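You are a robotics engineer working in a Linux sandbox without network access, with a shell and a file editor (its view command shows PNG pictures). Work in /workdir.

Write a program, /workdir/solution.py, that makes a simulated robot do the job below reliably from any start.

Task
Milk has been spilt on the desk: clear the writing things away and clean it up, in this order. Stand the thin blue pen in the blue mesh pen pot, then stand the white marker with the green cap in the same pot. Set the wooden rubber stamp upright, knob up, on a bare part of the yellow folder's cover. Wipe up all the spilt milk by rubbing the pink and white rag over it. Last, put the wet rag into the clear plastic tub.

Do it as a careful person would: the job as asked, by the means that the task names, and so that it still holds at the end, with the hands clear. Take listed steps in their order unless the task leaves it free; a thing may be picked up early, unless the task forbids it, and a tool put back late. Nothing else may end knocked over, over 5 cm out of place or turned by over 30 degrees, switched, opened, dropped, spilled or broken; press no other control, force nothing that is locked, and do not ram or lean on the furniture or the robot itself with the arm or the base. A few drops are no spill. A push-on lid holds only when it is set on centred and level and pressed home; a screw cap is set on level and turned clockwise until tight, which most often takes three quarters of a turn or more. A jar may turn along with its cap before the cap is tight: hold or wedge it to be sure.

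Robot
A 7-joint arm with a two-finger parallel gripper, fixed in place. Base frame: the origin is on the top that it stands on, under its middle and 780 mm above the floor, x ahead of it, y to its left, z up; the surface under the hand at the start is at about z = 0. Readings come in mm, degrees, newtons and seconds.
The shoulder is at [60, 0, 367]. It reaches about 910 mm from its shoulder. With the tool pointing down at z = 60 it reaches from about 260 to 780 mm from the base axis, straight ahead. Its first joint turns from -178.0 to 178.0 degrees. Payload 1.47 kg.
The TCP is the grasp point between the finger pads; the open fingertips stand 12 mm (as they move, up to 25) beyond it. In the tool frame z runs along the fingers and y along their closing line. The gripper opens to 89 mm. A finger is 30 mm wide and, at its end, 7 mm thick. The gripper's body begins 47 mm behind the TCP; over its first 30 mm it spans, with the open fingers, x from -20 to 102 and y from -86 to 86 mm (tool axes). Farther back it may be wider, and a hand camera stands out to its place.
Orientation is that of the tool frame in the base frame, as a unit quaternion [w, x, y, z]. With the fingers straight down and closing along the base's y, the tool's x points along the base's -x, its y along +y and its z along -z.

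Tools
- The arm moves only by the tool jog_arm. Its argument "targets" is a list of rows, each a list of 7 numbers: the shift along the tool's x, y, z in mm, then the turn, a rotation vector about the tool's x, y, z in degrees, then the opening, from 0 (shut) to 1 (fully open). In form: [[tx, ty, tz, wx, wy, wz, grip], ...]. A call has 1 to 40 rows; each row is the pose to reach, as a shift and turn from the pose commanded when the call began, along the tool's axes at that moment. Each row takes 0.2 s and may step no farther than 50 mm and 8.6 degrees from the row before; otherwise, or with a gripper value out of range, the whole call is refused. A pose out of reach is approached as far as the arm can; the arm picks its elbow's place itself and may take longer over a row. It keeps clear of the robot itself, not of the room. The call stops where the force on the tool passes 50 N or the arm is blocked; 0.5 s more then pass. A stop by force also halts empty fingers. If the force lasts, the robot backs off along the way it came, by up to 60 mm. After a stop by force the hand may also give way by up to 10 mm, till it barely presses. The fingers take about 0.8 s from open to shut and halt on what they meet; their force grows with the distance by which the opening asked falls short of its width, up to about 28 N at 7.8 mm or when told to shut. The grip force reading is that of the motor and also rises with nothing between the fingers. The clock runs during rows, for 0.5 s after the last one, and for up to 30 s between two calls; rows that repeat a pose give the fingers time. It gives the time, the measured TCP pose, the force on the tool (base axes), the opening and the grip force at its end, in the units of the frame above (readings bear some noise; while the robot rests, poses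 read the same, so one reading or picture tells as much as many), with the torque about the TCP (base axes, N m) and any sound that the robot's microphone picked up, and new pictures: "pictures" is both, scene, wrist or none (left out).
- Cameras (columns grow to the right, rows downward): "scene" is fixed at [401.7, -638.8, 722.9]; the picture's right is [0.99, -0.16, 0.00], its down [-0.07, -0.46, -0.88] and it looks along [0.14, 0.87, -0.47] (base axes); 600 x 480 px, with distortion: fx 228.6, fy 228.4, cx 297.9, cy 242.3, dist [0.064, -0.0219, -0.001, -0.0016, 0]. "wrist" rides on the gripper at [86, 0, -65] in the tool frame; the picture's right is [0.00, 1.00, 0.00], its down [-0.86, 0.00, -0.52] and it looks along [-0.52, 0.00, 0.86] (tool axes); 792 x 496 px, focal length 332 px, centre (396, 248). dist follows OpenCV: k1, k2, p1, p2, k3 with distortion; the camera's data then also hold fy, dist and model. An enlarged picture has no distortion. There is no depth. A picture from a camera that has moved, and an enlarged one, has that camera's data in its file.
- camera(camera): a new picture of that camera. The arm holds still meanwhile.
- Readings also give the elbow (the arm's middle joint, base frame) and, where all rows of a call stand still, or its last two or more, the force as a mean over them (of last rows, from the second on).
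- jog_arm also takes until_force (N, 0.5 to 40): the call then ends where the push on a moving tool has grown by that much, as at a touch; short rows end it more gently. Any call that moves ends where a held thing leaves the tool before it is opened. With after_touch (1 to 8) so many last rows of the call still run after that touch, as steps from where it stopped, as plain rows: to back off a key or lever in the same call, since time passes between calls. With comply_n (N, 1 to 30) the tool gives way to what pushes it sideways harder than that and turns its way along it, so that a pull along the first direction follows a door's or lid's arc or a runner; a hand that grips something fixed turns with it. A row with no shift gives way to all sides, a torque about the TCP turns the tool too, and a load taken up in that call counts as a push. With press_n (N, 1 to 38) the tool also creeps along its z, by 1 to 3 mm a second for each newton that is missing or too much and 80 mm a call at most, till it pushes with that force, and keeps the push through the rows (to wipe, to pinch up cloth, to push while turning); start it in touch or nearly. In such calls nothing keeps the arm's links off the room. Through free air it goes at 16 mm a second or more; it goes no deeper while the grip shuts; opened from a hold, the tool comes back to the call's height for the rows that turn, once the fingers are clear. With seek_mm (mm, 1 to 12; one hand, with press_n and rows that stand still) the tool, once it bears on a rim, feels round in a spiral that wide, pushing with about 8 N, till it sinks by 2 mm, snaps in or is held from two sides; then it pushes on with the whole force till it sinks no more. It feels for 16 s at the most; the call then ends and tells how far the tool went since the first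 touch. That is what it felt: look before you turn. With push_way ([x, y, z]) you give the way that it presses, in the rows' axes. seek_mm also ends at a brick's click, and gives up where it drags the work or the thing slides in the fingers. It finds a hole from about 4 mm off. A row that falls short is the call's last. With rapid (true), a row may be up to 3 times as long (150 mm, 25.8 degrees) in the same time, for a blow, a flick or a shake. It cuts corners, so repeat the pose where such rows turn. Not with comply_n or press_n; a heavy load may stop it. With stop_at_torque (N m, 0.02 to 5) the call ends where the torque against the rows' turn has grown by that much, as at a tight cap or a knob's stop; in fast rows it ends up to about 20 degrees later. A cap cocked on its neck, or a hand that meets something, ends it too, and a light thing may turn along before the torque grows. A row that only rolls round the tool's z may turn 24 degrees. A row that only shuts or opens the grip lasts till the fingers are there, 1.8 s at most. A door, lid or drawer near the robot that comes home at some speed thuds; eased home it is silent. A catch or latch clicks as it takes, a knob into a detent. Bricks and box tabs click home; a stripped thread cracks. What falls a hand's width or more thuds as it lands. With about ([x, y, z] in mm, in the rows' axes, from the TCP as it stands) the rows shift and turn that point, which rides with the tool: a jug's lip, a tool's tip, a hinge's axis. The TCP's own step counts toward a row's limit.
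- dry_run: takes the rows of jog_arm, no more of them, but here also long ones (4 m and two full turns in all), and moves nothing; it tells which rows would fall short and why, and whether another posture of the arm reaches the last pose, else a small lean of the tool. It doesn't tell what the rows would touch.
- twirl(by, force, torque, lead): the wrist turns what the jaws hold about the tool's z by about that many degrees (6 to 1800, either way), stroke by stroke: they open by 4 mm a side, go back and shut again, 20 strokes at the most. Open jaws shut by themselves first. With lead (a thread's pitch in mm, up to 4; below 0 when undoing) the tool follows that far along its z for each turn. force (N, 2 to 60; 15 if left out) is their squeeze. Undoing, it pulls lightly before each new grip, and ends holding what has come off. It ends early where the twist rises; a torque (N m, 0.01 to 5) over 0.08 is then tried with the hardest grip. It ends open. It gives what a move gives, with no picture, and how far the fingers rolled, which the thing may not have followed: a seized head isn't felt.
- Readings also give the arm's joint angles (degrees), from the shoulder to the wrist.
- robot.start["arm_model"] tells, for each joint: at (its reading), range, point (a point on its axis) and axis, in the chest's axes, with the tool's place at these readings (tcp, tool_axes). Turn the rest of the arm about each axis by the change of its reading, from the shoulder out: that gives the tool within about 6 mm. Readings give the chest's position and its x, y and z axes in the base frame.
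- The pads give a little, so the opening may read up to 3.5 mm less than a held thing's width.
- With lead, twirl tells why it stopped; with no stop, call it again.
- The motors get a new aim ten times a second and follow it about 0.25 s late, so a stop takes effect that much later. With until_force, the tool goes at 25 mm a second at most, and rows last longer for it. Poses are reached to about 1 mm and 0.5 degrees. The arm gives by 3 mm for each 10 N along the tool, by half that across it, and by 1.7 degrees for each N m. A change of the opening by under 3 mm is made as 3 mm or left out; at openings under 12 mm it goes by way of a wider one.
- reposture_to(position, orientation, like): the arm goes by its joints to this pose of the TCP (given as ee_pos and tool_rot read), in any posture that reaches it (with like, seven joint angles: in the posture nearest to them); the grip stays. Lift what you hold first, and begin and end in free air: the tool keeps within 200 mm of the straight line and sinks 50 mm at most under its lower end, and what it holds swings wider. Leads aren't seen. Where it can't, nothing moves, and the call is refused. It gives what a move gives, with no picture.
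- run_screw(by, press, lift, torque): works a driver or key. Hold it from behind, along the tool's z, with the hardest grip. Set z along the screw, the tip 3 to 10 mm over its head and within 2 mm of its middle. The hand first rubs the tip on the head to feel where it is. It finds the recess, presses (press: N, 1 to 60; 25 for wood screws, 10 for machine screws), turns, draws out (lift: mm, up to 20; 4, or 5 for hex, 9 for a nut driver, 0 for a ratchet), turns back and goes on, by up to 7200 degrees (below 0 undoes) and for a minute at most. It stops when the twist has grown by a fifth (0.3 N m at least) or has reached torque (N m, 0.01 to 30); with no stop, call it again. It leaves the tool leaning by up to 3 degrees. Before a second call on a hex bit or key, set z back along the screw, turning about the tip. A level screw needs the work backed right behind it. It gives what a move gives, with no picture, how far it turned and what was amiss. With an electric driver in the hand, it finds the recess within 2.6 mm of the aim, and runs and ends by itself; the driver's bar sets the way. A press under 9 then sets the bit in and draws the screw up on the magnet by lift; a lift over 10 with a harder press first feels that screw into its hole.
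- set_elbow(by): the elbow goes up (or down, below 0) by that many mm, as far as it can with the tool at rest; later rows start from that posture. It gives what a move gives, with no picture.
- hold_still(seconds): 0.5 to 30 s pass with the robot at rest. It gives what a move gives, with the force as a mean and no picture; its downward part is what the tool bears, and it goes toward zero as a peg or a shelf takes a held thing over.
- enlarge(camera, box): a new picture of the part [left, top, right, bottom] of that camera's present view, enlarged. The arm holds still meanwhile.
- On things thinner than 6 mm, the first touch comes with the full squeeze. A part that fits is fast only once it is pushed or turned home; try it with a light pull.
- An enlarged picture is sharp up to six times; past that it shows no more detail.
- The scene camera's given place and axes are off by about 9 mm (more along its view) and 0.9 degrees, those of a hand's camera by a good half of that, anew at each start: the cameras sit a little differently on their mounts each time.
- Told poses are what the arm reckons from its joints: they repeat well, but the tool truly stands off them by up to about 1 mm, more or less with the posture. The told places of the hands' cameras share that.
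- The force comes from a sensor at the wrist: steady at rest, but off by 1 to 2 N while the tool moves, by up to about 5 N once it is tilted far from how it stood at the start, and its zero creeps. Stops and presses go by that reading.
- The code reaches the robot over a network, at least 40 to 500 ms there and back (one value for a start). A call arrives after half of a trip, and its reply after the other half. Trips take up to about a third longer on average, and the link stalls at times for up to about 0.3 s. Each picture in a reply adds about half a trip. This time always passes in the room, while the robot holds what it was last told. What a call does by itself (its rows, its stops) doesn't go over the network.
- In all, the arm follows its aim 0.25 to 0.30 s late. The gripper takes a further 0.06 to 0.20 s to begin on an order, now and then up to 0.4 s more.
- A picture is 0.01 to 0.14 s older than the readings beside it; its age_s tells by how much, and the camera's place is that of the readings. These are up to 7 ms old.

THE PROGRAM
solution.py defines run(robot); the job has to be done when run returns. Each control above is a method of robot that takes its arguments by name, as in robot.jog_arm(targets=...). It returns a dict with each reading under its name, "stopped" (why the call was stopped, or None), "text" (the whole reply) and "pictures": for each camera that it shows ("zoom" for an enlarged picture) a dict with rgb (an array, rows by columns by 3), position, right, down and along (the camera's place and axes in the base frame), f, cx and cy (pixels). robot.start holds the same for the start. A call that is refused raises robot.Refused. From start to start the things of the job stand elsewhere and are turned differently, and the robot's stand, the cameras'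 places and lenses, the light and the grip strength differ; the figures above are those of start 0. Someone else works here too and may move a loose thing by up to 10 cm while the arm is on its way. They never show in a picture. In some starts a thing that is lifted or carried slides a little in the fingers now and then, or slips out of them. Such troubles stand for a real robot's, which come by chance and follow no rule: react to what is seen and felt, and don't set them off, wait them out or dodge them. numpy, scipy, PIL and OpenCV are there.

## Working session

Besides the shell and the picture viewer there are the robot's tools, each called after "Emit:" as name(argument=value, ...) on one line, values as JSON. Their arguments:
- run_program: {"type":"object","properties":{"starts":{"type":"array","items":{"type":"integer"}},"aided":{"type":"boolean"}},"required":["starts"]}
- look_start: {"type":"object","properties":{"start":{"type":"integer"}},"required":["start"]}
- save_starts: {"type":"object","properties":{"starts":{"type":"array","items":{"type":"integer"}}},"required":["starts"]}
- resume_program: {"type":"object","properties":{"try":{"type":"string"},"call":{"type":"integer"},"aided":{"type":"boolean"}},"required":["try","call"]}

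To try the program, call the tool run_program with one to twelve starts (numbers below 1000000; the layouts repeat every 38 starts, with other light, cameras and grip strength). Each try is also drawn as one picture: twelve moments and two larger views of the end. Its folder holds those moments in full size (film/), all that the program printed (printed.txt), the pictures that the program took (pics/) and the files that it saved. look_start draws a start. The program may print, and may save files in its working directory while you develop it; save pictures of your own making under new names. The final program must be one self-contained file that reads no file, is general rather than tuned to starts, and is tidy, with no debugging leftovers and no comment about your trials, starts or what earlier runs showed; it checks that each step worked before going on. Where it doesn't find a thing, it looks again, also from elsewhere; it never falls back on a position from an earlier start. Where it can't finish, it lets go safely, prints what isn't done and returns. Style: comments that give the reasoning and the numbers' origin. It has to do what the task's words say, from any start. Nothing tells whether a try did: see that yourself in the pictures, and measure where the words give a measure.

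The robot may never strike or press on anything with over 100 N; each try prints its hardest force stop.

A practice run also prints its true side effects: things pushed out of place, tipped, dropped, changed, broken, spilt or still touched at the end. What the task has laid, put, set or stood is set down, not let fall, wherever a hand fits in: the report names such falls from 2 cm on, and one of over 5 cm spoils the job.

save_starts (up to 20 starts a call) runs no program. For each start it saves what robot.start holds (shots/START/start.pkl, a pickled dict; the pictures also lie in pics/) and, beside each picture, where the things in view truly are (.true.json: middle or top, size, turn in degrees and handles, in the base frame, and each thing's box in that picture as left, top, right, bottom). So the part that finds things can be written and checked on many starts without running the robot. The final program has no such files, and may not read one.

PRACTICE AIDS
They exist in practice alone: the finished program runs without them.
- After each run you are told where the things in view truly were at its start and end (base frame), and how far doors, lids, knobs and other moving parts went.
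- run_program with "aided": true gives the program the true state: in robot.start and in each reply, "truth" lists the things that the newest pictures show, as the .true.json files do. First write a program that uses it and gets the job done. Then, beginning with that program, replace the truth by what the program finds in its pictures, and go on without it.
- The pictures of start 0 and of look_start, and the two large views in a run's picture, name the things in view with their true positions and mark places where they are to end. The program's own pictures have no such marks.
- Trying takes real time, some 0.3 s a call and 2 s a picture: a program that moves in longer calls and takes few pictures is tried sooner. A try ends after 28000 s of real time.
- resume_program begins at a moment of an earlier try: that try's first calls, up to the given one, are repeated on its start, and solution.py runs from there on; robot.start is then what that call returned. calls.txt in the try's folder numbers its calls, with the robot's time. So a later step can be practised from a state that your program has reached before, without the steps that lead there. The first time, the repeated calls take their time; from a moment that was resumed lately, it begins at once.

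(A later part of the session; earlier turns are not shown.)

```bash
cd /workdir && cat src/p3_view.py src/p4_find.py
```

```text
# ----------------------------------------------------------------------------------
# Pictures
# ----------------------------------------------------------------------------------

def lookup(image, pixels):
    """The image's values at these (column, row) places; 0 outside it."""
    flat = pixels.reshape(-1, 2).astype(np.float32)
    if not len(flat):
        return np.zeros(pixels.shape[:-1] + image.shape[2:], image.dtype)
    # cv2.remap wants a map of two dimensions, each below 32767.
    padded = np.resize(flat, (math.ceil(len(flat) / 1024), 1024, 2))
    values = cv2.remap(image, padded, None, cv2.INTER_LINEAR).reshape((-1,) + image.shape[2:])
    return values[:len(flat)].reshape(pixels.shape[:-1] + image.shape[2:])


def blur(image, sigma):
    return cv2.GaussianBlur(image, (0, 0), sigma)


class Chart:
    """A square grid laid over the desk, for redrawing pictures as seen from straight above."""

    def __init__(self, centre, half, step):
        self.step = step
        self.corner = level(centre) - [half, half, 0]
        ticks = np.arange(0, 2 * half + step / 2, step)
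        x, y = np.meshgrid(ticks, ticks)
        self.points = self.corner + np.stack([x, y, np.zeros_like(x)], -1)

    def point(self, column, row):
        return self.corner + self.step * np.stack([column, row, np.zeros_like(row)], -1)

    def cell(self, points):
        return (points - self.corner)[..., :2] / self.step

    def disc(self, diameter):
        size = 2 * round(diameter / self.step / 2) + 1
        return cv2.getStructuringElement(cv2.MORPH_ELLIPSE, (size, size))

    def grown(self, mask, by):
        """The mask with its outline moved outward by so many mm; inward, if below 0."""
        change = cv2.dilate if by > 0 else cv2.erode
        return change(mask.astype(np.uint8), self.disc(2 * abs(by))) > 0

    def opened(self, mask, radius):
        return self.grown(self.grown(mask, -radius), radius)

    def closed(self, mask, radius):
        return self.grown(self.grown(mask, radius), -radius)

    def hull(self, mask):
        corners = cv2.convexHull(np.argwhere(mask)[:, ::-1].astype(np.int32))
        return cv2.fillConvexPoly(np.zeros(mask.shape, np.uint8), corners, 1) > 0

    def swept(self, path, radius):
        """The cells within a radius of the line through these points."""
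        cells = np.round(self.cell(path)).astype(np.int32)
        return self.grown(cv2.polylines(np.zeros(self.points.shape[:2], np.uint8), [cells], False, 1),
                          radius)

    def area(self, mask):
        return mask.sum() * self.step ** 2

    def depth(self, mask):
        """How far each cell lies inside the mask."""
        return ndimage.distance_transform_edt(mask) * self.step


def ramp(x, zero, one):
    """0 at the first limit and 1 at the second, level beyond both."""
    return np.clip((x - zero) / (one - zero), 0, 1)


# How far a pixel has each colour, from red = log(R/G) and yellow = log(G/B), both 0 on the
# white paper, and light, which is 0 on the brighter parts of the picture. Measured (red,
# yellow): pen and pot (-0.27, -0.38), cap (-0.6, 0.64), folder (0.32, 1.45), wood (0.3, 0.57),
# tub (0.11, 0.03), milk (-0.01, 0.07), the rag's pink (0.5, -0.15) and white (0.04, 0.12),
# the desk cloth's cream (0.12, 0.28), brown (0.35, 0.3) and orange (0.26, 0.62).
COLOURS = {
    "blue": lambda red, yellow, light: ramp(yellow, -0.02, -0.26) * ramp(red, 0.05, -0.08),
    "green": lambda red, yellow, light: ramp(red, -0.15, -0.45) * ramp(yellow, 0.05, 0.25),
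    "yellow": lambda red, yellow, light: (ramp(yellow - 2 * red, 0.3, 0.5) * ramp(yellow, 0.7, 0.95)
                                          * ramp(red, 0.02, 0.12)),
    "wood": lambda red, yellow, light: (ramp(yellow, 0.33, 0.45) * ramp(yellow - 2 * red, 0.42, 0.26)
                                        * ramp(red, 0.16, 0.22)),
    "lilac": lambda red, yellow, light: (ramp(yellow - red, 0.1, -0.04) * ramp(yellow, 0.24, 0.08)
                                         * ramp(red, 0.04, 0.08) * ramp(red, 0.33, 0.22)),
    "pink": lambda red, yellow, light: (ramp(red, 0.2, 0.35) * ramp(yellow, 0.08, -0.02)
                                        * ramp(light, -1.3, -0.9)),
    "white": lambda red, yellow, light: (ramp(np.abs(red), 0.13, 0.07) * ramp(yellow, 0.23, 0.16)
                                         * ramp(yellow, -0.14, -0.06) * ramp(light, -1.1, -0.7)),
    "milky": lambda red, yellow, light: (ramp(yellow, 0.19, 0.14) * ramp(yellow, -0.12, -0.06)
                                         * ramp(red, 0.25, 0.2) * ramp(light, -1.6, -1.2)),
    "dark": lambda red, yellow, light: (ramp(np.abs(red), 0.2, 0.1) * ramp(np.abs(yellow), 0.3, 0.18)
                                        * ramp(light, -0.5, -0.85)),
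    "smooth": lambda red, yellow, light: ramp(blur(np.abs(light - blur(light, 3)), 3), 0.045, 0.02),
    "cloth": lambda red, yellow, light: ramp(red, 0.04, 0.09) * ramp(yellow, 0.14, 0.22),
}


class View:
    """One picture with its camera; the hulls round the robot and its load are blanked out."""

    def __init__(self, picture, robot=(), load=()):
        self.rgb = np.asarray(picture["rgb"], np.uint8)
        self.focal, self.middle = picture["f"], np.array([picture["cx"], picture["cy"]])
        self.told_axes = np.stack([picture[k] for k in ("right", "down", "along")], -1)
        self.told_place = np.array(picture["position"], float)
        self.robot, self.load = robot, load
        self.correct(np.zeros(6), np.zeros(2))

    def showing_load(self):
        view = copy.copy(self)
        view.load, view.maps = (), {}
        return view

    def correct(self, mount, cast):
        """Sets the camera's mounting error (shift, and turn in degrees) and its colour cast."""
        self.place = self.told_place + self.told_axes @ mount[:3]
        self.axes = self.told_axes @ Rotation.from_rotvec(mount[3:], degrees=True).as_matrix()
        self.mount, self.cast, self.maps = mount, cast, {}

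    def pixel(self, points):
        local = (points - self.place) @ self.axes
        return self.middle - 0.5 + self.focal * local[..., :2] / np.maximum(local[..., 2:], 1.0)

    def ray(self, pixels):
        local = (np.asarray(pixels, float) + 0.5 - self.middle) / self.focal
        return np.concatenate([local, np.ones_like(local[..., :1])], -1) @ self.axes.T

    def on_plane(self, pixels, z=0.0):
        rays = self.ray(pixels)
        return self.place + rays * (z - self.place[2]) / np.minimum(rays[..., 2:], -1e-3)

    def sample(self, image, points):
        return lookup(image, self.pixel(points))

    def logs(self):
        """log(R/G), log(G/B) and the log of the brightness; a slight blur tames the grain."""
        logs = np.log(blur(self.rgb.astype(np.float32), 0.7) + 2)
        return np.dstack([logs[..., 0] - logs[..., 1], logs[..., 1] - logs[..., 2], logs.mean(2)])

    def colour(self, name):
        """A map of how far each pixel has the colour; black pixels have none but "dark"."""
        if name not in self.maps:
            red, yellow, light = np.moveaxis(self.logs, -1, 0)
            share = COLOURS[name](red - self.cast[0], yellow - self.cast[1],
                                  light - np.percentile(light[::4, ::4], 90))
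            if name != "dark":
                share = share * ramp(self.rgb.max(2), 18.0, 34.0)
            self.maps[name] = (share * self.clear).astype(np.float32)
        return self.maps[name]

    def mark_raised_wood(self, others):
        """Adds the colour "raised wood": wood where other views show something else on the desk.

        The cloth's orange has the stamp's colour, but it lies flat and so looks alike from all sides.
        """
        rows, columns = np.mgrid[0.5:self.rgb.shape[0]:2, 0.5:self.rgb.shape[1]:2]
        pixels = np.dstack([columns, rows])
        spots, own, clear = self.on_plane(pixels), lookup(self.logs, pixels), lookup(self.clear, pixels)
        least, total, count = np.ones_like(clear), 0.03, 0.1      # unseen spots get 0.3
        for other in others:
            if length(other.place - self.place) > 60:
                both = (clear * other.sample(other.clear, spots) > 0.99).astype(np.float32)
                change = (own - other.sample(other.logs, spots)) * both[..., None]
                change[..., :2] -= (self.cast - other.cast) * both[..., None]
                # Exposure and the arm's soft shadow change the brightness of wide areas.
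                change[..., 2] -= blur(change[..., 2], 14) / (blur(both, 14) + 1e-3)
                unlike = ramp(blur(length(blur(change, 0.8)), 1.0), 0.07, 0.18)
                least = np.where(both > 0, np.minimum(least, unlike), least)
                total, count = total + both * unlike, count + both
        # The least misses where the stamp overlaps itself; the mean also marks what it hides.
        raised = ((np.minimum(least, total / count) + total / count) / 2).astype(np.float32)
        self.maps["raised wood"] = self.colour("wood") * cv2.resize(raised, self.rgb.shape[1::-1])

    @property
    def clear(self):
        """1 where the picture shows the room, 0 where it is blanked out."""
        if "clear" not in self.maps:
            self.maps["clear"] = mask = np.ones(self.rgb.shape[:2], np.float32)
            for corners in (*self.robot, *self.load):
                pixels = np.round(np.clip(self.pixel(corners), -2e4, 2e4)).astype(np.int32)
                cv2.fillConvexPoly(mask, cv2.convexHull(pixels), 0.0)
        return self.maps["clear"]


def matched_pixels(first, second, chart):
    """Pixels of two views that show the same spots, matched in their redrawn top views."""
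    greys, seen = [], True
    for view in (first, second):
        grey = np.log(view.sample(view.rgb.astype(np.float32).mean(2), chart.points) + 8)
        # Taking out the local mean makes the match blind to shadows and exposure.
        grey = blur(grey, 1.0) - blur(grey, 12)
        greys.append(np.clip(128 + 200 * grey, 0, 255).astype(np.uint8))
        seen = seen & (view.sample(view.clear, chart.points) > 0.99)
    seen = cv2.erode(seen.astype(np.uint8), chart.disc(50))
    corners = cv2.goodFeaturesToTrack(greys[0], 250, 0.08, 10, mask=seen, blockSize=9)
    if corners is None:
        return np.zeros((0, 2)), np.zeros((0, 2))
    flow = dict(winSize=(21, 21), maxLevel=3)
    there, found, misfit = cv2.calcOpticalFlowPyrLK(greys[0], greys[1], corners, None, **flow)
    back = cv2.calcOpticalFlowPyrLK(greys[1], greys[0], there, None, **flow)[0]
    good = ((found > 0) & (misfit < 14) & (length(back - corners) < 0.4))[:, 0]
    return (first.pixel(chart.point(*corners[good, 0].T)),
            second.pixel(chart.point(*there[good, 0].T)))


def calibrate(views, pairs, chart, doubt):
    """The mounting error of the views' camera: it makes the pairs agree on the desk's pattern.

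    doubt is its stated size (mm, degrees), which holds the fit where matches are few.
    Also returns how many matches agree.
    """
    matches = [(a, b, *matched_pixels(a, b, chart)) for a, b in pairs]

    def misfit(mount):
        for view in views:
            view.correct(mount, view.cast)
        errors = [(a.on_plane(in_a) - b.on_plane(in_b))[:, :2].ravel() for a, b, in_a, in_b in matches]
        return np.concatenate(errors + [mount / np.repeat(doubt, 3)])

    mount = views[0].mount
    # Matches on things above the desk disagree; a narrowing robust loss drops them.
    for scale in (8.0, 3.0, 1.2, 0.5):
        mount = optimize.least_squares(misfit, mount, loss="cauchy", f_scale=scale,
                                       x_scale=[1, 1, 1, 0.1, 0.1, 0.1], max_nfev=25).x
    return mount, int((np.abs(misfit(mount)) < 1).sum() / 2)


def cast_between(views, known, points):
    """The colour cast of the views' camera, from spots that views of a known cast show as well."""
    changes = []
    for a, b in itertools.product(views, known):
        both = points[a.sample(a.clear, points) * b.sample(b.clear, points) > 0.99]
        changes.append((a.sample(a.logs, both) - b.sample(b.logs, both))[:, :2] + b.cast)
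    return np.median(np.vstack(changes + [np.zeros((1, 2))]), 0)


# ----------------------------------------------------------------------------------
# Finding things. A rigid thing is a set of coloured edges; its pose is the one at which
# the pictures show each colour inside its edge and not outside. Sizes are from pictures.
# ----------------------------------------------------------------------------------

# A faint edge may have its own colour on both sides; there any step in the picture counts.
Edge = namedtuple("Edge", "colour weight inside outside faint", defaults=[False])
Fit = namedtuple("Fit", "pose score")


def edge(colour, weight, points, outward, depths, faint=False):
    """Pairs of probes astride an outline; mixed depths give both a wide and a sharp optimum."""
    depth = np.resize(np.array(depths, float), points.shape[-2])[:, None]
    return Edge(colour, weight, points - depth * outward, points + depth * outward, faint)


def circle(count):
    return heading(np.arange(count) * 360 / count)


def yaws(step, span=360):
    return turn(UP, np.arange(0.0, span, step))


def oblong(half_x, half_y, count):
    """Points along the straight parts of a rectangle's four sides, and their outward normals."""
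    normals = np.repeat(circle(4), count, 0)
    along = np.cross(UP, normals) * np.tile(np.linspace(-0.75, 0.75, count), 4)[:, None]
    return (normals + along) * [half_x, half_y, 0], normals


class Stick:
    """A pen or marker. Its z runs from the end that should stand uppermost to the other one."""
    sure = 0.55                          # the least score that is taken for a sighting
    slants, best_slant = np.arange(40, 101, 10), 58      # between the fingers and its lower end
    rise = 118.0                         # it comes down from 20 mm over the pot's rim

    def __init__(self, name, half, radius, bands, holds, pot_allowance):
        self.name, self.half, self.radius = name, half, radius
        self.pot_allowance = pot_allowance      # makes up for the contrast that is lost in the pot
        self.bands = bands      # colour, from, to, weight
        self.holds = holds      # place along z, and its cost: near an end, for the pot is deep
        self.colour, begin, end, _ = bands[0]
        self.coloured = np.linspace(begin + 20, end - 20, 3)
        self.spheres = np.array([(0, 0, z, radius)
                                 for z in np.linspace(radius - half, half - radius, 15)])

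    def ends(self, pose):
        """Both ends, the lower one first."""
        reach = self.half * pose.rot[:, 2] * math.copysign(1, pose.rot[2, 2])
        return pose.pos - reach, pose.pos + reach

    def solid(self, pose):
        return rod(*self.ends(pose), self.radius + 1)

    def edges(self, eye):
        front = unit(level(eye))[:, None]
        side = np.cross(UP, front)
        for colour, begin, end, weight in self.bands:
            count = max(2, round((end - begin) / 8))
            middle = np.linspace(begin + 3, end - 3, count).repeat(2)[:, None] * UP
            outward = side * np.resize([1, -1], 2 * count)[:, None]
            yield edge(colour, 0.75 * weight, middle + self.radius * outward, outward,
                       [2, 2, 3.5, 3.5])
            ends = np.tile([begin, end], 3)[:, None] * UP + 0.8 * self.radius * front
            yield edge(colour, 0.25 * weight, ends, np.tile([-1, 1], 3)[:, None] * UP,
                       [1.5, 1.5, 3, 3, 6, 6])


class Pot:
    """The mesh is nearly clear; its solid floor and its rim show."""
    name, sure = "pot", 0.42
    radius, height, floor = 40.0, 98.0, 2.0

    def solid(self, pose):
        return wall(lambda p: length(level(p - pose.pos)) - self.radius + 1, self.height)

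    def edges(self, eye):
        outward = circle(24)
        yield edge("blue", 0.4, self.radius * outward + self.floor * UP, outward, [3, 6, 12])
        rim = (self.radius - 1) * outward + (self.height - 3) * UP
        across = unit(np.cross(np.cross(UP, outward), eye[:, None] - rim))
        yield Edge("blue", 0.6, rim, rim + np.resize([5, 7, -6], 24)[:, None] * across)


class Tub:
    """Its long side is its x. The floor shows best; the rim where no wall lies behind it."""
    name, sure = "tub", 0.3
    half, height = np.array([80.0, 55.0]), 60.0

    def beyond_rim(self, pose, points):
        return outside(np.abs((points - pose.pos) @ pose.rot[:, :2]) - self.half)

    def solid(self, pose):
        return wall(lambda p: self.beyond_rim(pose, p) + 2, self.height)

    def edges(self, eye):
        floor, outward = oblong(*(self.half - 6), 8)
        yield edge("lilac", 0.6, floor, outward, [3, 6, 12, 20])
        rim = oblong(*self.half, 8)[0] + self.height * UP
        facing = dot(eye[:, None] - rim, outward - 0.1 * UP) > 0
        yield edge("lilac", 0.4, np.where(facing, floor, rim), outward, [2, 4, 8])


class Folder:
    """The yellow cover, on a sloping stack. Its x is its long side; x and y lead off the robot."""
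    name, half = "folder", np.array([175.0, 124.5])

    def solid(self, pose):
        # The blue folders under it stand out by up to 50 mm toward the robot.
        return block(pose.pos + pose.rot @ [3, -25, -28], pose.rot, np.array([182, 150, 30]))


class Stamp:
    """Its origin is the middle of its sole, its x the sole's long side. It is held by its knob."""
    name, sure = "stamp", 0.5
    half, knob, radius = np.array([31.0, 16.0, 10.5]), 62.0, 15.5
    holds, slants, best_slant, rise = [(knob, 0)], np.arange(0, 71, 10), 30, 40.0
    spheres = np.array([(0, 0, knob, radius)] + [(x, y, 10, 10) for x in (-22, 0, 22) for y in (-7, 7)])

    def solid(self, pose):
        body = block(pose.pos + self.half[2] * pose.rot[:, 2], pose.rot, self.half)
        handle = rod(pose.pos, pose.pos + self.knob * pose.rot[:, 2], self.radius + 1)
        return lambda p: np.minimum(body(p), handle(p))

    def edges(self, eye):
        """On the cloth's orange it shows by a fine outline alone, round a knob without pattern."""
        towards, knob = unit(eye - self.knob * UP), self.knob * UP
        outward = circle(20) @ frame(towards, np.cross(towards, UP + 1e-3)).mT
        yield edge("wood", 0.45, knob + self.radius * outward, outward, [1.3], faint=True)
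        yield edge("wood", -0.25, knob + 0.6 * self.radius * outward, outward, [1.3], faint=True)
        yield edge("raised wood", 0.1, knob + self.radius * outward, outward, [3, 7])
        # The block's outline is made of two of the four rounded edges along each axis.
        axes, signs, shares = combinations(range(3), [1, -1], [-0.7, 0, 0.7])
        along = np.eye(3)[axes]
        outward = signs[:, None] * unit(np.cross(along, eye[:, None]))
        rim = (np.sign(outward) + shares[:, None] * along + UP) * (self.half - 1.6)
        yield edge("wood", 0.25, rim, outward, [1.3], faint=True)
        core = np.vstack([knob + 10 * circle(8), np.outer([25, 35, 45, 53, 61, 70], UP),
                          np.stack(combinations([-24, -10, 10, 24], [-9, 9], 16), -1)])
        yield Edge("raised wood", 0.3, core, None)


class Rag:
    """A pinched fold holds the fingers 3.6 mm apart; the rest hangs 145 mm below their tips."""
    name, radius, rise = "rag", 1.0, 185.0
    spheres = np.array([(0, 0, -80, 45), (0, 0, -125, 45.0)])
    hull = np.vstack([radius * circle(8) + z * UP for radius, z in ((22, 8), (60, -70), (60, -155))])


PEN = Stick("pen", 71, 4.8, [("blue", -62, 20, 0.65), ("dark", 20, 53, 0.35)],
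            [(-52, 0), (-45, 0.4), (-36, 1.5), (42, 2.5), (34, 3.5)], 0.13)
MARKER = Stick("marker", 68, 9, [("green", -68, -20, 0.55), ("white", -20, 61, 0.35),
                                 ("green", 61, 68, 0.1)],
               [(-52, 0), (-45, 0.4), (-37, 1.5), (52, 1), (45, 1.4), (37, 2.5)], 0.27)
POT, TUB, FOLDER, STAMP, RAG = Pot(), Tub(), Folder(), Stamp(), Rag()
RIGID = (POT, TUB, PEN, MARKER, STAMP)      # the pot first: the sticks are also sought in it


def contrast(view, part, inside, outside):
    """How clearly the view shows an edge at each pair of probes, and whether it shows them."""
    colour, seen = lookup(view.colour(part.colour), inside), lookup(view.clear, inside)
    if outside is None:
        return colour, seen
    seen = seen * lookup(view.clear, outside)
    if part.faint:
        step = ramp(length(lookup(view.logs, inside) - lookup(view.logs, outside)), 0.04, 0.2)
        return step * (0.3 + 0.7 * colour), seen
    return colour - lookup(view.colour(part.colour), outside), seen


def probe(thing, poses, views):
    """For each edge: its weight, each probe's contrast summed over the views, and how many see it."""
    for parts in zip(*(thing.edges(apply(poses.rot.mT, view.place - poses.pos)) for view in views)):
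        total, sight = 0, 0
        for view, part in zip(views, parts):
            values, seen = contrast(view, part, *(
                None if probes is None else view.pixel(poses.pos[:, None] + probes @ poses.rot.mT)
                for probes in (part.inside, part.outside)))
            total, sight = total + values * seen, sight + seen
        yield parts[0].weight, total, sight


def score(thing, poses, views):
    """For each pose, the mean contrast across the thing's edges: 1 at best, about 0 by chance."""
    # What few of the views show, or only in part, doesn't count in full.
    enough = np.interp(len(views), [1, 2, 7], [0.6, 0.8, 2.5])
    return sum(weight * total.mean(1) / np.maximum(sight.mean(1), enough)
               for weight, total, sight in probe(thing, poses, views))


def share_in_view(thing, poses, view):
    return np.mean([sight.mean(1) for _, _, sight in probe(thing, poses, [view])], 0)


def change_since(thing, poses, view, earlier):
    """The share of a thing's contrast that has changed since earlier views from the same place.

    Only probes count that are in sight both times; 0.15 is added to the whole, for the noise.
    """
    change, whole = 0, 0.15
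    for (weight, now, seen), (_, then, sight) in zip(probe(thing, poses, [view]),
                                                     probe(thing, poses, earlier)):
        then = then / np.maximum(sight, 1)
        change = change + weight * (then * seen - now * np.minimum(sight, 1)).mean(1)
        whole = whole + weight * then.mean(1)
    return np.abs(change) / np.maximum(whole, 0.15)


def freedoms(shifts, turns):
    """The ways in which a fit may move a thing: rows of a shift and a turn, each a first step."""
    return np.array([[*s, 0, 0, 0] for s in shifts] + [[0, 0, 0, *t] for t in turns], float)


SLIDING = freedoms(4 * np.eye(3)[:2], [6 * UP])
FLOATING = freedoms(4 * np.eye(3), 4 * np.eye(3))


def fit(thing, starts, views, ways, keep=8, doubt=lambda poses: 0):
    """Cross-entropy search: a cloud of poses round each good start draws in on its best sixth."""
    def merit(poses):
        return score(thing, poses, views) - doubt(poses)

    poses = pick(starts, np.argsort(-merit(starts))[:keep])
    random, count, size = np.random.default_rng(0), len(poses.pos), 18 * len(ways)
    mean, cloud = np.zeros((count, 1, len(ways))), np.tile(np.eye(len(ways)), (count, 1, 1))

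    def moved(steps):
        moves = steps @ ways
        turns = turn(moves[..., 3:], length(moves[..., 3:]))
        return Pose((poses.pos[:, None] + moves[..., :3]).reshape(-1, 3),
                    (turns @ poses.rot[:, None]).reshape(-1, 3, 3))

    for rounds in range(3 * len(ways)):
        steps = random.normal(size=(len(mean), size, len(ways))) @ np.linalg.cholesky(cloud).mT
        scores = merit(moved(mean + steps)).reshape(-1, size)
        best = np.take_along_axis(steps, np.argsort(-scores)[:, :size // 6, None], 1)
        mean = mean + best.mean(1, keepdims=True)
        cloud = 0.4 * cloud + 0.6 * best.mT @ best / (size // 6)
        if rounds == 3:      # by now the two best clouds have shown themselves
            left = np.argsort(-scores.max(1))[:2]
            poses, mean, cloud = pick(poses, left), mean[left], cloud[left]
    scores = merit(moved(mean))
    return Fit(pick(moved(mean), scores.argmax()), scores.max())


def fit_in_pot(stick, pot, views):
    """The likeliest of all the ways in which a stick can stand in the pot.

    The pen's blue is lost against the pot's, so a stroke of its colour also counts where it is
    darker than both its sides. A view counts as far as it shows the stick from the side.
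    """
    disc = (35 - stick.radius) * np.vstack([k / 4 * circle(max(6 * k, 1)) for k in range(5)])
    mouth = np.vstack([disc[:37], (37 - stick.radius) * circle(60)]) + (POT.height - 2) * UP
    foot, top, sign = combinations(range(len(disc)), range(len(mouth)), [1, -1])
    upward = unit(mouth[top] - disc[foot])
    poses = Pose(pot.pos + disc[foot] + 3 * UP + stick.half * upward,
                 frame(sign[:, None] * upward, np.array([0, 1.0, 0])))
    scores, axes = stick.pot_allowance, poses.rot[:, None, :, 2]
    for colour, begin, end, _ in stick.bands:
        middle = poses.pos[:, None] + np.arange(begin + 4, end, 8.0)[:, None] * axes
        total, sight = 0, 0
        for view in views:
            side, pixels = np.cross(axes, unit(view.place - middle)), view.pixel(middle)
            across = view.pixel(middle + stick.radius * unit(side)) - pixels
            maps = np.dstack([view.colour(colour), view.logs[..., 2]])
            left, right, *inner = (lookup(maps, pixels + k * across) for k in (-1.55, 1.55, -0.5, 0.5))
            share, light = np.moveaxis(np.mean(inner, 0), -1, 0)
            steps = [np.maximum(share - beside[..., 0], share * ramp(beside[..., 1] - light, 0, 0.25))
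                     for beside in (left, right)]
            seen = lookup(view.clear, pixels) * ramp(length(side), 0.1, 0.45)
            total, sight = total + (np.minimum(*steps) * seen).mean(1), sight + seen.mean(1)
        scores = scores + total / np.maximum(sight, 1.3) / len(stick.bands)
    return Fit(pick(poses, scores.argmax()), scores.max())


def overlay(views, colour, points):
    """How far the views that see these points agree that they have the colour."""
    total = sum(view.sample(view.colour(colour), points) for view in views)
    return total / np.maximum(sum(view.sample(view.clear, points) for view in views), 1)


def peaks(chart, values, size, count):
    """The places of the strongest patches of about this size."""
    values = blur(values, size / chart.step / 3)
    rows, columns = np.nonzero((values >= cv2.dilate(values, chart.disc(size))) & (values > 0.05))
    best = np.argsort(-values[rows, columns])[:count]
    return chart.point(columns[best], rows[best])


def patches(mask):
    """The connected parts of a mask, largest first."""
    labels, count = ndimage.label(mask)
    return [labels == i + 1 for i in np.argsort(-np.bincount(labels.ravel())[1:])[:min(count, 12)]]


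def spread(points, rots, anchors=0):
    """Poses of all these orientations that bring a place along the thing's z to each point."""
    point, rot, anchor = combinations(np.arange(len(points)), np.arange(len(rots)), anchors)
    return Pose(points[point] - anchor[:, None] * rots[rot, :, 2], rots[rot])
```

```bash
cd /workdir && cat src/p5_scene.py src/p6_plan.py
```

```text
# ----------------------------------------------------------------------------------
# What is known of the desk
# ----------------------------------------------------------------------------------

def onto(plane, points):
    """The points, moved up or down into the x-y plane of a pose."""
    return points - UP * dot(points - plane.pos, plane.rot[:, 2]) / plane.rot[2, 2]


def yellow_area(views, plane):
    """The points of the plane that the largest yellow patch covers."""
    chart = Chart(np.array([400.0, 0.0, 0.0]), 900, 4.0)
    points = onto(plane, chart.points)
    return np.vstack([points[patch] for patch in patches(overlay(views, "yellow", points) > 0.5)[:1]]
                     + [np.zeros((0, 3))])


def folder_outline(views, plane):
    """The folder's pose in a plane, from the oblong round its yellow; None unless all of it shows."""
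    points = yellow_area(views, plane)
    if len(points) < 500:
        return None
    middle, sides, angle = cv2.minAreaRect(points[:, :2].astype(np.float32))
    if np.any(np.abs(np.sort(sides)[::-1] / 2 - FOLDER.half) > 20):
        return None
    centre, along = onto(plane, at_height(middle, 0)), heading(angle + 90 * (sides[0] < sides[1]))
    return Pose(centre, frame(plane.rot[:, 2], np.cross(UP, along * np.sign(along @ centre))))


def cover_plane(views, folder):
    """The plane in which all views show the yellow's outline at the same place."""
    grid = np.stack(combinations(range(-190, 191, 3), range(-140, 141, 3), 0), -1)
    points = folder.pos + grid @ folder.rot.T
    yellows = [blur(view.colour("yellow"), 1.5) for view in views]
    seen = np.array([view.sample(blur(view.clear, 4), points) > 0.99 for view in views])

    def plane(terms):
        return Pose(at_height(folder.pos, terms[0]), frame([*terms[1:] / 100, 1], folder.rot[:, 1]))

    def discord(terms):
        shown = seen * [v.sample(y, onto(plane(terms), points)) for v, y in zip(views, yellows)]
        return (seen * (shown - shown.sum(0) / np.maximum(seen.sum(0), 1)) ** 2).sum()

    simplex = [folder.pos[2], 0, 0] + np.vstack([np.zeros(3), 8 * np.eye(3)])
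    return plane(optimize.minimize(discord, simplex[0], method="Nelder-Mead", options={
        "initial_simplex": simplex, "xatol": 0.2, "fatol": 1.0}).x)


def colour_cast(views, folder):
    """The (red, yellow) of the white paper on the folder, where it isn't overexposed."""
    points = apply(folder.rot, np.stack(combinations(*[range(-110, 111, 6)] * 2, 0), -1)) + folder.pos
    samples = []
    for view in views:
        logs = view.sample(view.logs, points)[view.sample(view.clear, points) > 0.99]
        samples.append(logs[(length(logs[:, :2]) < 0.25) & (logs[:, 2] > 4) & (logs[:, 2] < 5.45)])
    samples = np.vstack(samples)
    return np.median(samples[:, :2], 0) if len(samples) > 30 else np.zeros(2)


class Scene:
    """The latest pose of each rigid thing, and the areas that paper, rag and milk cover."""

    def __init__(self, folder):
        self.poses = {FOLDER: folder}
        self.room = Pose(level(folder.pos), turn(UP, bearing(folder.rot[:, 0])))
        self.chart = Chart(self.in_room(-80, -200), 560, 2.5)
        self.survey, self.lost = [], []      # the latest survey's views, and what they didn't show
        self.earlier = {}                    # the fixed camera's views of each thing where it is
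        self.bare = self.top = self.rag = self.milk = self.wettable = None
        # Behind the folders stand a computer and a screen, 300 mm high. On the robot's side
        # of them lie plugs and leads up to 62 mm high, on the other side a keyboard.
        self.fixtures = STAND + [
            block(self.in_room(-100, 400), self.room.rot, np.array([700, 305, 330])),
            block(self.in_room(-440, -10), self.room.rot, np.array([255, 150, 62])),
            block(self.in_room(290, 50), self.room.rot, np.array([105, 75, 32]))]
        local = (self.chart.points - self.room.pos) @ self.room.rot
        self.in_range = (np.abs(local[..., :2] - [-100, -210]) < [460, 340]).all(-1) \
            & (gap(self.fixtures, self.chart.points[..., None, :] + 20 * UP, 0) > 0)

    def in_room(self, x, y, z=0.0):
        """A point given from the folder's middle, along its long side and across."""
        return self.room.pos + self.room.rot @ [x, y, z]

    def solids(self, *without):
        return self.fixtures + [thing.solid(pose) for thing, pose in self.poses.items()
                                if thing not in without]

    def on_cover(self, points):
        return onto(self.poses[FOLDER], points)

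    def inside_cover(self, points):
        folder = self.poses[FOLDER]
        return -outside(np.abs((self.on_cover(points) - folder.pos) @ folder.rot[:, :2]) - FOLDER.half)

    def bare_room(self, points):
        """How far the points lie from the paper and from the cover's edge."""
        return lookup(self.bare, self.chart.cell(points))

    def free_spots(self, wet):
        """Places all over the desk, and how far each lies from its edge, the wet and all things."""
        room = self.chart.depth(self.top if wet is None else self.top & ~wet)[::6, ::6]
        spots = self.chart.points[::6, ::6][room > 0]
        return spots, np.minimum(room[room > 0], gap(self.solids(), spots[:, None] + 10 * UP, 0))

    def ground(self, thing):
        """The height of what a thing lies on."""
        spheres = carried(self.poses[thing], thing.spheres)
        return max((spheres[:, 2] - spheres[:, 3]).min(), 0.0)

    def in_pot(self, stick):
        """Whether the stick's foot is on the pot's floor and its head stands out of the mouth."""
        if not isinstance(stick, Stick) or stick not in self.poses or POT not in self.poses:
            return False
        (foot, head), pot = stick.ends(self.poses[stick]), self.poses[POT].pos
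        if foot[2] > 25 or head[2] < POT.height:
            return False
        at_rim = foot + (head - foot) * (POT.height - foot[2]) / (head[2] - foot[2])
        return max(length(level(foot - pot)), length(level(at_rim - pot))) < POT.radius + 4

    def on_bare_cover(self, stamp):
        """Whether the stamp stands upright with all its sole on the yellow."""
        pose = self.poses[stamp]
        corners = pose.pos + np.stack(combinations([-1, 1], [-1, 1], 0), -1) * stamp.half @ pose.rot.T
        return pose.rot[2, 2] > 0.95 and (self.bare_room(corners) > 0).all()

    # Finding. One view tells only how a thing has slid about; several tell its height too.

    def prepare(self, thing, views):
        for view in views:
            if thing is STAMP and "raised wood" not in view.maps:
                view.mark_raised_wood(self.survey)

    def best_fit(self, thing, views):
        return max(self.fits(thing, views), key=lambda each: each.score, default=Fit(None, 0.0))

    def search(self, thing, views):
        """Notes the thing's best fit in these views, if it is good enough; tells whether it is."""
        best = self.best_fit(thing, views)
        if best.score > thing.sure:
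            self.note(thing, best.pose)
        return best.score > thing.sure

    def has_moved(self, thing, close, fixed):
        """Whether the hand's views miss a thing, or the fixed camera's show it changed.

        Shadows and glare change up to a quarter of its contrast, a shift by 6 mm over 0.4 of it.
        """
        if thing is FOLDER:
            return self.cover_has_moved(close + fixed)
        if self.in_pot(thing):
            return False
        pose, earlier = pick(self.poses[thing], None), self.earlier.get(thing, [])
        self.prepare(thing, close + fixed + earlier)
        if earlier and any(change_since(thing, pose, view, earlier) > 0.35 for view in fixed):
            return True
        return any(share_in_view(thing, pose, view) > 0.8 and score(thing, pose, [view]) < 0.25 * thing.sure
                   for view in close)

    def follow_pot(self, views, fixed):
        """Finds the pot again at a glance; of all the things, only it shows clearly enough for that."""
        self.earlier[POT] = fixed
        return self.search(POT, views)

    def note(self, thing, pose):
        """What stands in the pot moves with it."""
        if thing is POT:
            for stick in filter(self.in_pot, (PEN, MARKER)):
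                self.poses[stick] = shifted(self.poses[stick], pose.pos - self.poses[POT].pos)
        self.poses[thing] = pose

    def seeds(self, thing, views, colour, height, size, count):
        """Likely places of a coloured part. Between surveys, things move by 100 mm at most."""
        allowed = self.chart.grown(self.top, 15) & self.in_range
        if thing in self.poses and views is not self.survey:
            allowed = allowed & (length(level(self.chart.points - self.poses[thing].pos)) < 180)
        values = np.zeros(allowed.shape, np.float32)
        values[allowed] = overlay(views, colour, self.chart.points[allowed] + height * UP)
        return peaks(self.chart, values, size, count) + height * UP

    def fits(self, thing, views):
        """The best fit for each way in which the thing may rest."""
        starts = [pick(self.poses[thing], None)] if thing in self.poses else []
        if thing is POT:
            starts.append(spread(self.seeds(POT, views, "blue", 0, 70, 5), np.eye(3)[None]))
        elif thing is TUB:
            starts.append(spread(self.seeds(TUB, views, "lilac", 0, 110, 4), yaws(15, 180)))
        elif thing is STAMP:
            starts += self.stamp_starts(views)
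        else:
            starts.append(spread(self.seeds(thing, views, thing.colour, thing.radius, 20, 25),
                                 yaws(10) @ turn([0, 1, 0], 90.0), thing.coloured))
        fits = [fit(thing, poses, views, SLIDING) for poses in starts if len(poses.pos)]
        # An unusual way of resting has to earn its place by a clearly better score.
        if thing is STAMP:
            return [Fit(pose, value - 0.1 * (pose.rot[2, 2] < 0.5)) for pose, value in fits]
        if isinstance(thing, Stick) and not any(each.score > 0.7 for each in fits):
            if len(views) > 1:
                fits += [Fit(pose, value - 0.06) for pose, value in self.propped_fits(thing, views)]
            if len(views) > 2 and POT in self.poses:
                fits.append(fit_in_pot(thing, self.poses[POT], views))
        return fits

    def stamp_starts(self, views):
        """Upright or on its side, on the desk or on the cover."""
        self.prepare(STAMP, views)
        folder, starts = self.poses[FOLDER], []
        lying = yaws(15) @ turn([1, 0, 0], 90.0)
        for rots, height in ((yaws(30, 180), STAMP.knob), (lying, STAMP.radius)):
            knobs = self.seeds(STAMP, views, "raised wood", height, 28, 12)
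            starts.append(spread(knobs[self.inside_cover(knobs) < 0], rots, STAMP.knob))
            knobs = self.seeds(STAMP, views, "raised wood", height + folder.pos[2], 28, 12)
            knobs = self.on_cover(knobs[self.inside_cover(knobs) > 0]) + height * UP
            starts.append(spread(knobs, folder.rot @ rots, STAMP.knob))
        return starts

    def propped_fits(self, stick, views):
        """A fit for a stick that lies on top of something, if there is one."""
        points = np.vstack([self.seeds(stick, views, stick.colour, z, 20, 10) for z in (20, 40)])
        pitches = turn([0, 1, 0], np.array([70.0, 90.0, 110.0]))
        starts = spread(points, (yaws(15)[:, None] @ pitches).reshape(-1, 3, 3), stick.coloured)
        fits = [fit(stick, starts, views, FLOATING, 2)] if len(points) else []
        return [each for each in fits if stick.ends(each.pose)[0][2] > -6]

    def map_cover(self, views):
        """Fits the cover's slope, and maps how much bare room there is round each spot of it."""
        found = folder_outline(views, cover_plane(views, self.poses[FOLDER]))
        if found is None:
            raise Trouble("the yellow folder can't be made out")
        self.poses[FOLDER] = found
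        yellow = overlay(views, "yellow", self.on_cover(self.chart.points)) > 0.5
        self.bare = self.chart.depth(self.chart.closed(yellow, 5)).astype(np.float32)

    def cover_has_moved(self, views):
        """Whether the yellow is gone from a fifth of where it lay bare; low views can't tell."""
        views = [view for view in views if view.place[2] > 250]
        points = self.on_cover(self.chart.points[self.bare > 5])
        seen = sum(view.sample(view.clear, points) for view in views) > 0.99
        return np.mean(seen & (overlay(views, "yellow", points) < 0.3)) > 0.2

    def map_top(self, views):
        """The desk's top is where all views show its cloth; what hangs over the edge shows in few."""
        chart = self.chart
        seen = sum(view.sample(view.clear, chart.points) for view in views) > 1.5
        cloth = (overlay(views, "cloth", chart.points) > 0.85) & seen & self.in_range
        self.top = chart.hull(chart.opened(cloth, 20) | (self.inside_cover(chart.points) > -20))

    def map_milk(self, views):
        """The spill is a smooth white patch with desk cloth all round it."""
        chart = self.chart
        white = overlay(views, "white", chart.points) > 0.5
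        cloth = (overlay(views, "cloth", chart.points) > 0.5) & self.in_range
        smooth = overlay(views, "smooth", chart.points) > 0.5
        # Opening by 14 mm removes the marker's barrel and the flat parts of the rag.
        for core in patches(chart.opened(white & smooth, 14)):
            patch = chart.grown(core, 25) & white
            around = chart.grown(patch, 18) & ~chart.grown(patch, 6)
            if (cloth & (self.inside_cover(chart.points) < 0))[around].mean() > 0.6:
                self.milk = patch
                # Milk may creep or be pushed onto the cloth round it, but what is pale now is no milk.
                self.wettable = chart.grown(patch, 70) & chart.grown(self.top, -5) \
                    & chart.closed(cloth | patch, 12)
                return

    def in_sight(self, eye, points):
        """Whether nothing stands between the points on the desk and the eye."""
        rays = points[:, None] + unit(eye - points)[:, None] * np.arange(0.0, 280, 6)[:, None]
        return gap(self.solids(), rays, 0) > 4

    def milk_seen(self, views):
        """The milk that the views agree on; the wet cloth's glare shows in one view at a time."""
        points, milk = self.chart.points[self.wettable], np.zeros_like(self.wettable)
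        seen = [view.sample(view.clear, points) * self.in_sight(view.place, points) for view in views]
        milky = [view.sample(view.colour("milky"), points) for view in views]
        milk[self.wettable] = np.multiply(seen, milky).sum(0) / np.maximum(np.sum(seen, 0), 1) > 0.6
        return self.chart.opened(milk, 2.5)

    def rag_area(self, views, height):
        """The pink and white patch with the most pink, as it shows at a height; or None."""
        chart = self.chart
        points = chart.points + height * UP
        pink = (overlay(views, "pink", points) > 0.4) & self.in_range
        white = (overlay(views, "white", points) > 0.4) & chart.grown(pink, 45)
        if self.milk is not None:
            white &= ~chart.grown(self.milk, 4)
        whole = chart.opened(chart.closed(pink | white, 7), 8)
        rag = max(patches(whole), key=lambda patch: pink[patch].sum(), default=whole)
        return rag if chart.area(pink & rag) > 300 else None

    def map_rag(self, views):
        self.rag = self.rag_area(views, 10)      # about the height of its folds

    def rag_has_moved(self, views):
        """Whether the desk's cloth now shows where the rag lay."""
        return overlay(views, "cloth", self.chart.points[self.rag] + 10 * UP).mean() > 0.4

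    def rag_in_tub(self, views):
        """Whether the rag shows in the tub, and neither beside it nor over its rim."""
        beyond = TUB.beyond_rim(self.poses[TUB], self.chart.points) > 6
        low, high = self.rag_area(views, 15), self.rag_area(views, 45)
        return low is not None and all(self.chart.area(rag & beyond) < 250
                                       for rag in (low, high) if rag is not None)


# ----------------------------------------------------------------------------------
# Candidate poses. Each function gives tool poses with their costs; the arm's reach is
# weighed afterwards. Called again after a fresh look, it lists them in the same order.
# ----------------------------------------------------------------------------------

Candidates = namedtuple("Candidates", "poses cost")
Plan = namedtuple("Plan", "cost index pose joints")
HOVER = 55.0      # the hand comes down to a grip from this far above it
WIPING_ROOM = 11.0      # kept between other things and the wiping arm,
BUNCH = 22.0            # or the bunched rag of this radius round the tips


def plans(candidates, rise, solids, near, swing=170):
    """The candidates that the arm can come straight down to from `rise` above, best first."""
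    stations = [shifted(candidates.poses, rise * UP), candidates.poses]
    return [Plan(cost, index, pick(candidates.poses, index), joints)
            for cost, index, joints in rank(candidates.cost, stations, solids, near, swing)]


def with_clearance(poses, cost, solids, opening, wanted=14.0):
    """Adds the cost of the hand's clearance, for the poses that aren't ruled out already."""
    cost, open_ = cost.astype(float), np.isfinite(cost)
    cost[open_] += tightness(hand_gap(solids, pick(poses, open_), opening), wanted)
    return Candidates(poses, cost)


def leaning(azimuth, tilt):
    """Directions that lean from straight down toward the azimuth."""
    tilt = np.radians(tilt)[:, None]
    return np.sin(tilt) * heading(azimuth) - np.cos(tilt) * UP


def viewpoints(eyes, target, tops):
    """Tool poses that put the camera at the eyes, on the target, with the picture's top as given."""
    aim = unit(target - eyes)
    rot = frame(aim, np.cross(aim, tops)) @ frame(CAMERA_AIM, np.array([0, 1.0, 0])).T
    return Pose(eyes - rot @ CAMERA_PLACE, rot)


def grips(scene, thing, opening):
    """Grips across a thing's axis, with the fingers slanting toward the end that is to go down."""
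    pose, ground = scene.poses[thing], scene.ground(thing)
    axis = pose.rot[:, 2]
    hold, slant, roll, flip = combinations(range(len(thing.holds)), thing.slants,
                                           np.arange(0.0, 360, 5), [1, -1])
    place, cost = np.array(thing.holds, float)[hold].T
    point, down = pose.pos + np.outer(place, axis), -np.outer(np.sign(place), axis)
    across = turn(axis, roll) @ unit(np.cross(UP, axis) + [0, 1e-3, 0])
    inward = np.cross(across, down)
    angle = np.radians(slant)[:, None]
    rot = frame(np.cos(angle) * down + np.sin(angle) * inward, flip[:, None] * across)

    # A thin thing is taken with the pads' lower corners, a thick one with their middles.
    shut = 2 * thing.radius
    on_pad = np.outer(-np.clip(rot[:, 2, 0] / 0.4, -1, 1), [max(15 - thing.radius, 0), 0, 0]) \
        + [0, 0, fingertip(shut) - min(12, 1.6 * thing.radius)]
    pos = point - apply(rot, on_pad)
    sunk = ground - pos[:, 2] + np.maximum(tip_drop(rot, opening), tip_drop(rot, shut))
    pos -= inward * (np.maximum(sunk, 0) / np.maximum(-inward[:, 2], 0.2))[:, None]
    # How far the pads reach past the axis: with too little, the thing is squeezed out.
    corners = pos[:, None] + tip_corners(shut) @ rot.mT
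    bite = dot(corners - point[:, None], inward[:, None]).max((1, 2))

    cost = cost + ((slant - thing.best_slant) / 25) ** 2 + tightness(bite, 4.6, 1.2)
    cost[(rot[:, 2, 2] > -0.3) | (np.abs(across[:, 2]) > 0.45)] = np.inf
    beneath = [FOLDER] if ground > 6 else []
    return with_clearance(Pose(pos, rot), cost, scene.solids(thing, *beneath), opening)


def put_downs(scene, thing, grip, goals, cost, rise, opening):
    """Tool poses that lower a held thing straight down to the goals without touching anything."""
    solids = scene.solids(thing, FOLDER)
    clearance = np.min([gap_at(solids, shifted(goals, share * rise * UP), thing.spheres)
                        for share in (0, 0.2, 0.4, 0.6, 0.8)], 0)
    poses = compose(goals, invert(grip))
    cost = np.where(poses.rot[:, 2, 2] < 0.1, cost + tightness(clearance, 16, -3), np.inf)
    return with_clearance(poses, cost, scene.solids(thing), opening)


def into_pot(scene, stick, grip, opening):
    """The stick's free end goes to the pot's floor; it leans a little toward where it may rest."""
    offsets = np.vstack([[0, 0, 0], 11 * circle(8), 21 * circle(12)])
    foot, azimuth, tilt, spin = combinations(range(len(offsets)), np.arange(0.0, 360, 45),
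                                             [5.0, 12.0, 19.0], np.arange(0.0, 360, 20))
    upward = -leaning(azimuth + 180, tilt)
    free_end = math.copysign(1, grip.rot[:, 2] @ (grip.pos - [0, 0, fingertip(0)]))
    goals = Pose(scene.poses[POT].pos + offsets[foot] + POT.floor * UP + stick.half * upward,
                 frame(-free_end * upward, heading(spin)))
    # Leaning on the near rim, it leaves room for the next; its head should not overhang the spill.
    to_milk = unit(scene.chart.points[scene.milk].mean(0) - scene.poses[POT].pos)
    cost = 0.08 * np.abs(11 - dot(offsets[foot], heading(azimuth))[:, 0]) \
        + 0.7 * np.maximum(heading(azimuth) @ to_milk, 0)
    return put_downs(scene, stick, grip, goals, cost, stick.rise, opening)


def aside(scene, thing, grip, opening):
    """A thing lies or stands on the freest part of the desk, with both fingers equally low."""
    spots, room = scene.free_spots(scene.milk)
    spots = spots[np.argsort(-room)[:24:4]]
    if thing is STAMP:
        goals = spread(spots, yaws(30))
    else:
        lying = yaws(30)[:, None] @ turn([0, 1, 0], 90.0) @ yaws(15)
        goals = spread(spots + thing.radius * UP, lying.reshape(-1, 3, 3))
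    tools = goals.rot @ grip.rot.T
    cost = 10 * np.abs(tools[:, 2, 1]) + 3 * (1 + tools[:, 2, 2])
    return put_downs(scene, thing, grip, goals, cost, thing.rise, opening)


def onto_cover(scene, stamp, grip, opening):
    """The stamp stands square on the sloping cover, well within the bare part at any turn.

    The low end is preferred: it rests on the desk, while the high end rests on the keyboard.
    """
    spots = scene.on_cover(scene.chart.points[::5, ::5].reshape(-1, 3))
    margin = scene.bare_room(spots) - length(stamp.half[:2])
    spots, margin = spots[margin > 8], margin[margin > 8]
    goals = spread(spots, scene.poses[FOLDER].rot @ yaws(20))
    cost = np.repeat(tightness(margin, 28) + 0.3 * (spots[:, 2] - spots[:, 2].min()), 18)
    return put_downs(scene, stamp, grip, goals, cost, stamp.rise, opening)


def upright_hands(toward, tilts):
    """Orientations with a level closing line, leaning any way; and a cost for leaning much."""
    azimuth, tilt, flip = combinations(toward + np.arange(0.0, 360, 20), tilts, [1, -1])
    return frame(leaning(azimuth, tilt), flip[:, None] * heading(azimuth + 90)), (tilt / 35) ** 2


def at_tips(points, rots):
    """Tool poses whose shut fingertips are at the points, the lowest corner at their height."""
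    pos = points - fingertip(0) * level(rots[..., 2])
    return Pose(pos + tip_drop(rots, 0.0)[..., None] * UP, np.broadcast_to(rots, pos.shape + (3,)))


def pinches(scene, opening):
    """Pinches near the rag's middle, so that it hangs short. The tips stay 2 mm off the desk."""
    middle = scene.chart.points[scene.rag].mean(0)
    spots = middle + np.vstack([[0, 0, 0], 15 * circle(6), 30 * circle(8)])
    rots, tilting = upright_hands(bearing(middle), [5.0, 20.0, 30.0, 40.0, 50.0])
    spot, rot = combinations(range(len(spots)), range(len(rots)))
    depth = lookup(scene.chart.depth(scene.rag).astype(np.float32), scene.chart.cell(spots))
    cost = (length(spots - middle)[spot] / 18) ** 2 + tightness(depth, 25, 8)[spot] + tilting[rot]
    return with_clearance(at_tips(spots[spot] + 2 * UP, rots[rot]), cost, scene.solids(), opening)


def zigzag(points, angle):
    """Strokes at the angle that cover the points. They lie 22 mm apart: a finger is 30 wide."""
    axes = turn(UP, angle)
    along, across = (points @ axes)[:, :2].T
    path = []
    for number, y in enumerate(np.linspace(across.min() + 5, across.max() - 5,
                                           2 + int(np.ptp(across) / 22))):
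        xs = along[np.abs(across - y) < 11]
        if len(xs):
            stroke = np.linspace(xs.min(), xs.max(), 2 + int(np.ptp(xs) / 22))[::(-1) ** number]
            path += [(x, y, 0) for x in stroke]
    return np.array(path) @ axes.T


class Sweep:
    """A way to hold the hand for wiping an area, chosen to reach as much of it as can be.

    The fingers point away from a pivot 380 mm behind their tips, like a broom. So they lean
    outward only where the reach asks for it, and the low wrist hardly moves past the pot.
    """

    def __init__(self, scene, area, near):
        self.scene, self.points = scene, scene.chart.points[area]
        # The hub, from which all strokes are checked, is a roomy spot near the area's middle.
        spots, room = scene.free_spots(None)
        self.hub = spots[np.argmin(length(spots - self.points.mean(0)) + 4 * np.maximum(55 - room, 0))]
        azimuth, tilt, closing = combinations(np.arange(0.0, 360, 20), [6.0, 14.0, 22.0, 30.0, 38.0],
                                              np.arange(0.0, 360, 30))
        self.pivot, self.closing = self.hub - 380 * leaning(azimuth, tilt), heading(closing)
        samples = self.points[np.random.default_rng(0).permutation(len(self.points))[:24]]
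        stations = self.poses(np.vstack([self.hub, samples])[:, None])
        crowding = tightness(hand_gap(scene.solids(), stations, 0.0), 2 * WIPING_ROOM, WIPING_ROOM)
        cost = crowding[0] + np.minimum(crowding, 40).mean(0) + (tilt / 35) ** 2
        options = rank(cost, list(map(Pose, *stations)), scene.solids(), near, forfeit=40, shortlist=100)
        if not options:
            raise Trouble("the spill can't be reached")
        _, best, self.joints = options[0]
        self.pivot, self.closing = self.pivot[best], self.closing[best]

    def poses(self, points):
        return at_tips(points + 2 * UP, frame(points - self.pivot, self.closing))

    def safe(self, ways):
        """For ways out from the hub: whether hand and arm get to each step, and their postures."""
        solids, postures = self.scene.solids(), tracked(self.joints, ways)
        tips = ways.pos + fingertip(0) * ways.rot[..., 2]
        clearance = np.min([hand_gap(solids, ways, 0.0), link_gap(solids, postures, ways, 35),
                            gap(solids, tips[..., None, :], BUNCH)], 0)
        return np.minimum.accumulate(clearance) >= WIPING_ROOM, postures

    def outward(self, points):
        return self.hub + (points - self.hub) * np.linspace(0, 1, 16)[:, None, None]

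    def strokes(self, angle):
        """A zigzag over the area, drawn in toward the hub wherever it isn't safe."""
        ways = self.outward(zigzag(self.points, angle))
        steps = np.maximum(self.safe(self.poses(ways))[0].sum(0) - 1, 0)
        return np.vstack([self.hub, ways[steps, np.arange(len(steps))], self.hub])

    def landing(self, wet):
        """A dry spot where the rag comes down, to be rubbed into the milk and not laid on it.

        Also returns the posture over that spot.
        """
        spots, room = self.scene.free_spots(wet)
        cost = tightness(room, 75) + length(spots - self.hub) / 100
        spots = spots[np.argsort(cost)[:150]]
        glide = self.poses(self.outward(spots))
        lift = glide.pos[-1] + np.linspace(0, RAG.rise, 8)[:, None, None] * UP
        safe, postures = self.safe(Pose(np.vstack([glide.pos, lift]),
                                        np.vstack([glide.rot, glide.rot[[-1] * 8]])))
        if not safe[-1].any():
            raise Trouble("there is no place to bring the rag down")
        return spots[safe[-1].argmax()], postures[-1, safe[-1].argmax()]


def into_tub(scene, rag, grip, opening):
    """The tips end 30 mm over the tub's floor, on the folded rag, which is widest along their x."""
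    tub = scene.poses[TUB]
    rots, cost = upright_hands(bearing(tub.rot[:, 0]), [1.0, 12.0, 24.0, 36.0])
    cost = cost + 8 * (rots[:, :, 1] @ tub.rot[:, 0]) ** 2
    return with_clearance(at_tips(tub.pos + 30 * UP, rots), cost, scene.solids(), opening, 8)


def rag_aside(scene, rag, grip, opening):
    """The same over the freest part of the desk."""
    spots, room = scene.free_spots(scene.milk)
    rots, cost = upright_hands(0.0, [1.0, 12.0, 24.0, 36.0])
    return with_clearance(at_tips(spots[room.argmax()] + 30 * UP, rots), cost, scene.solids(), opening)
```

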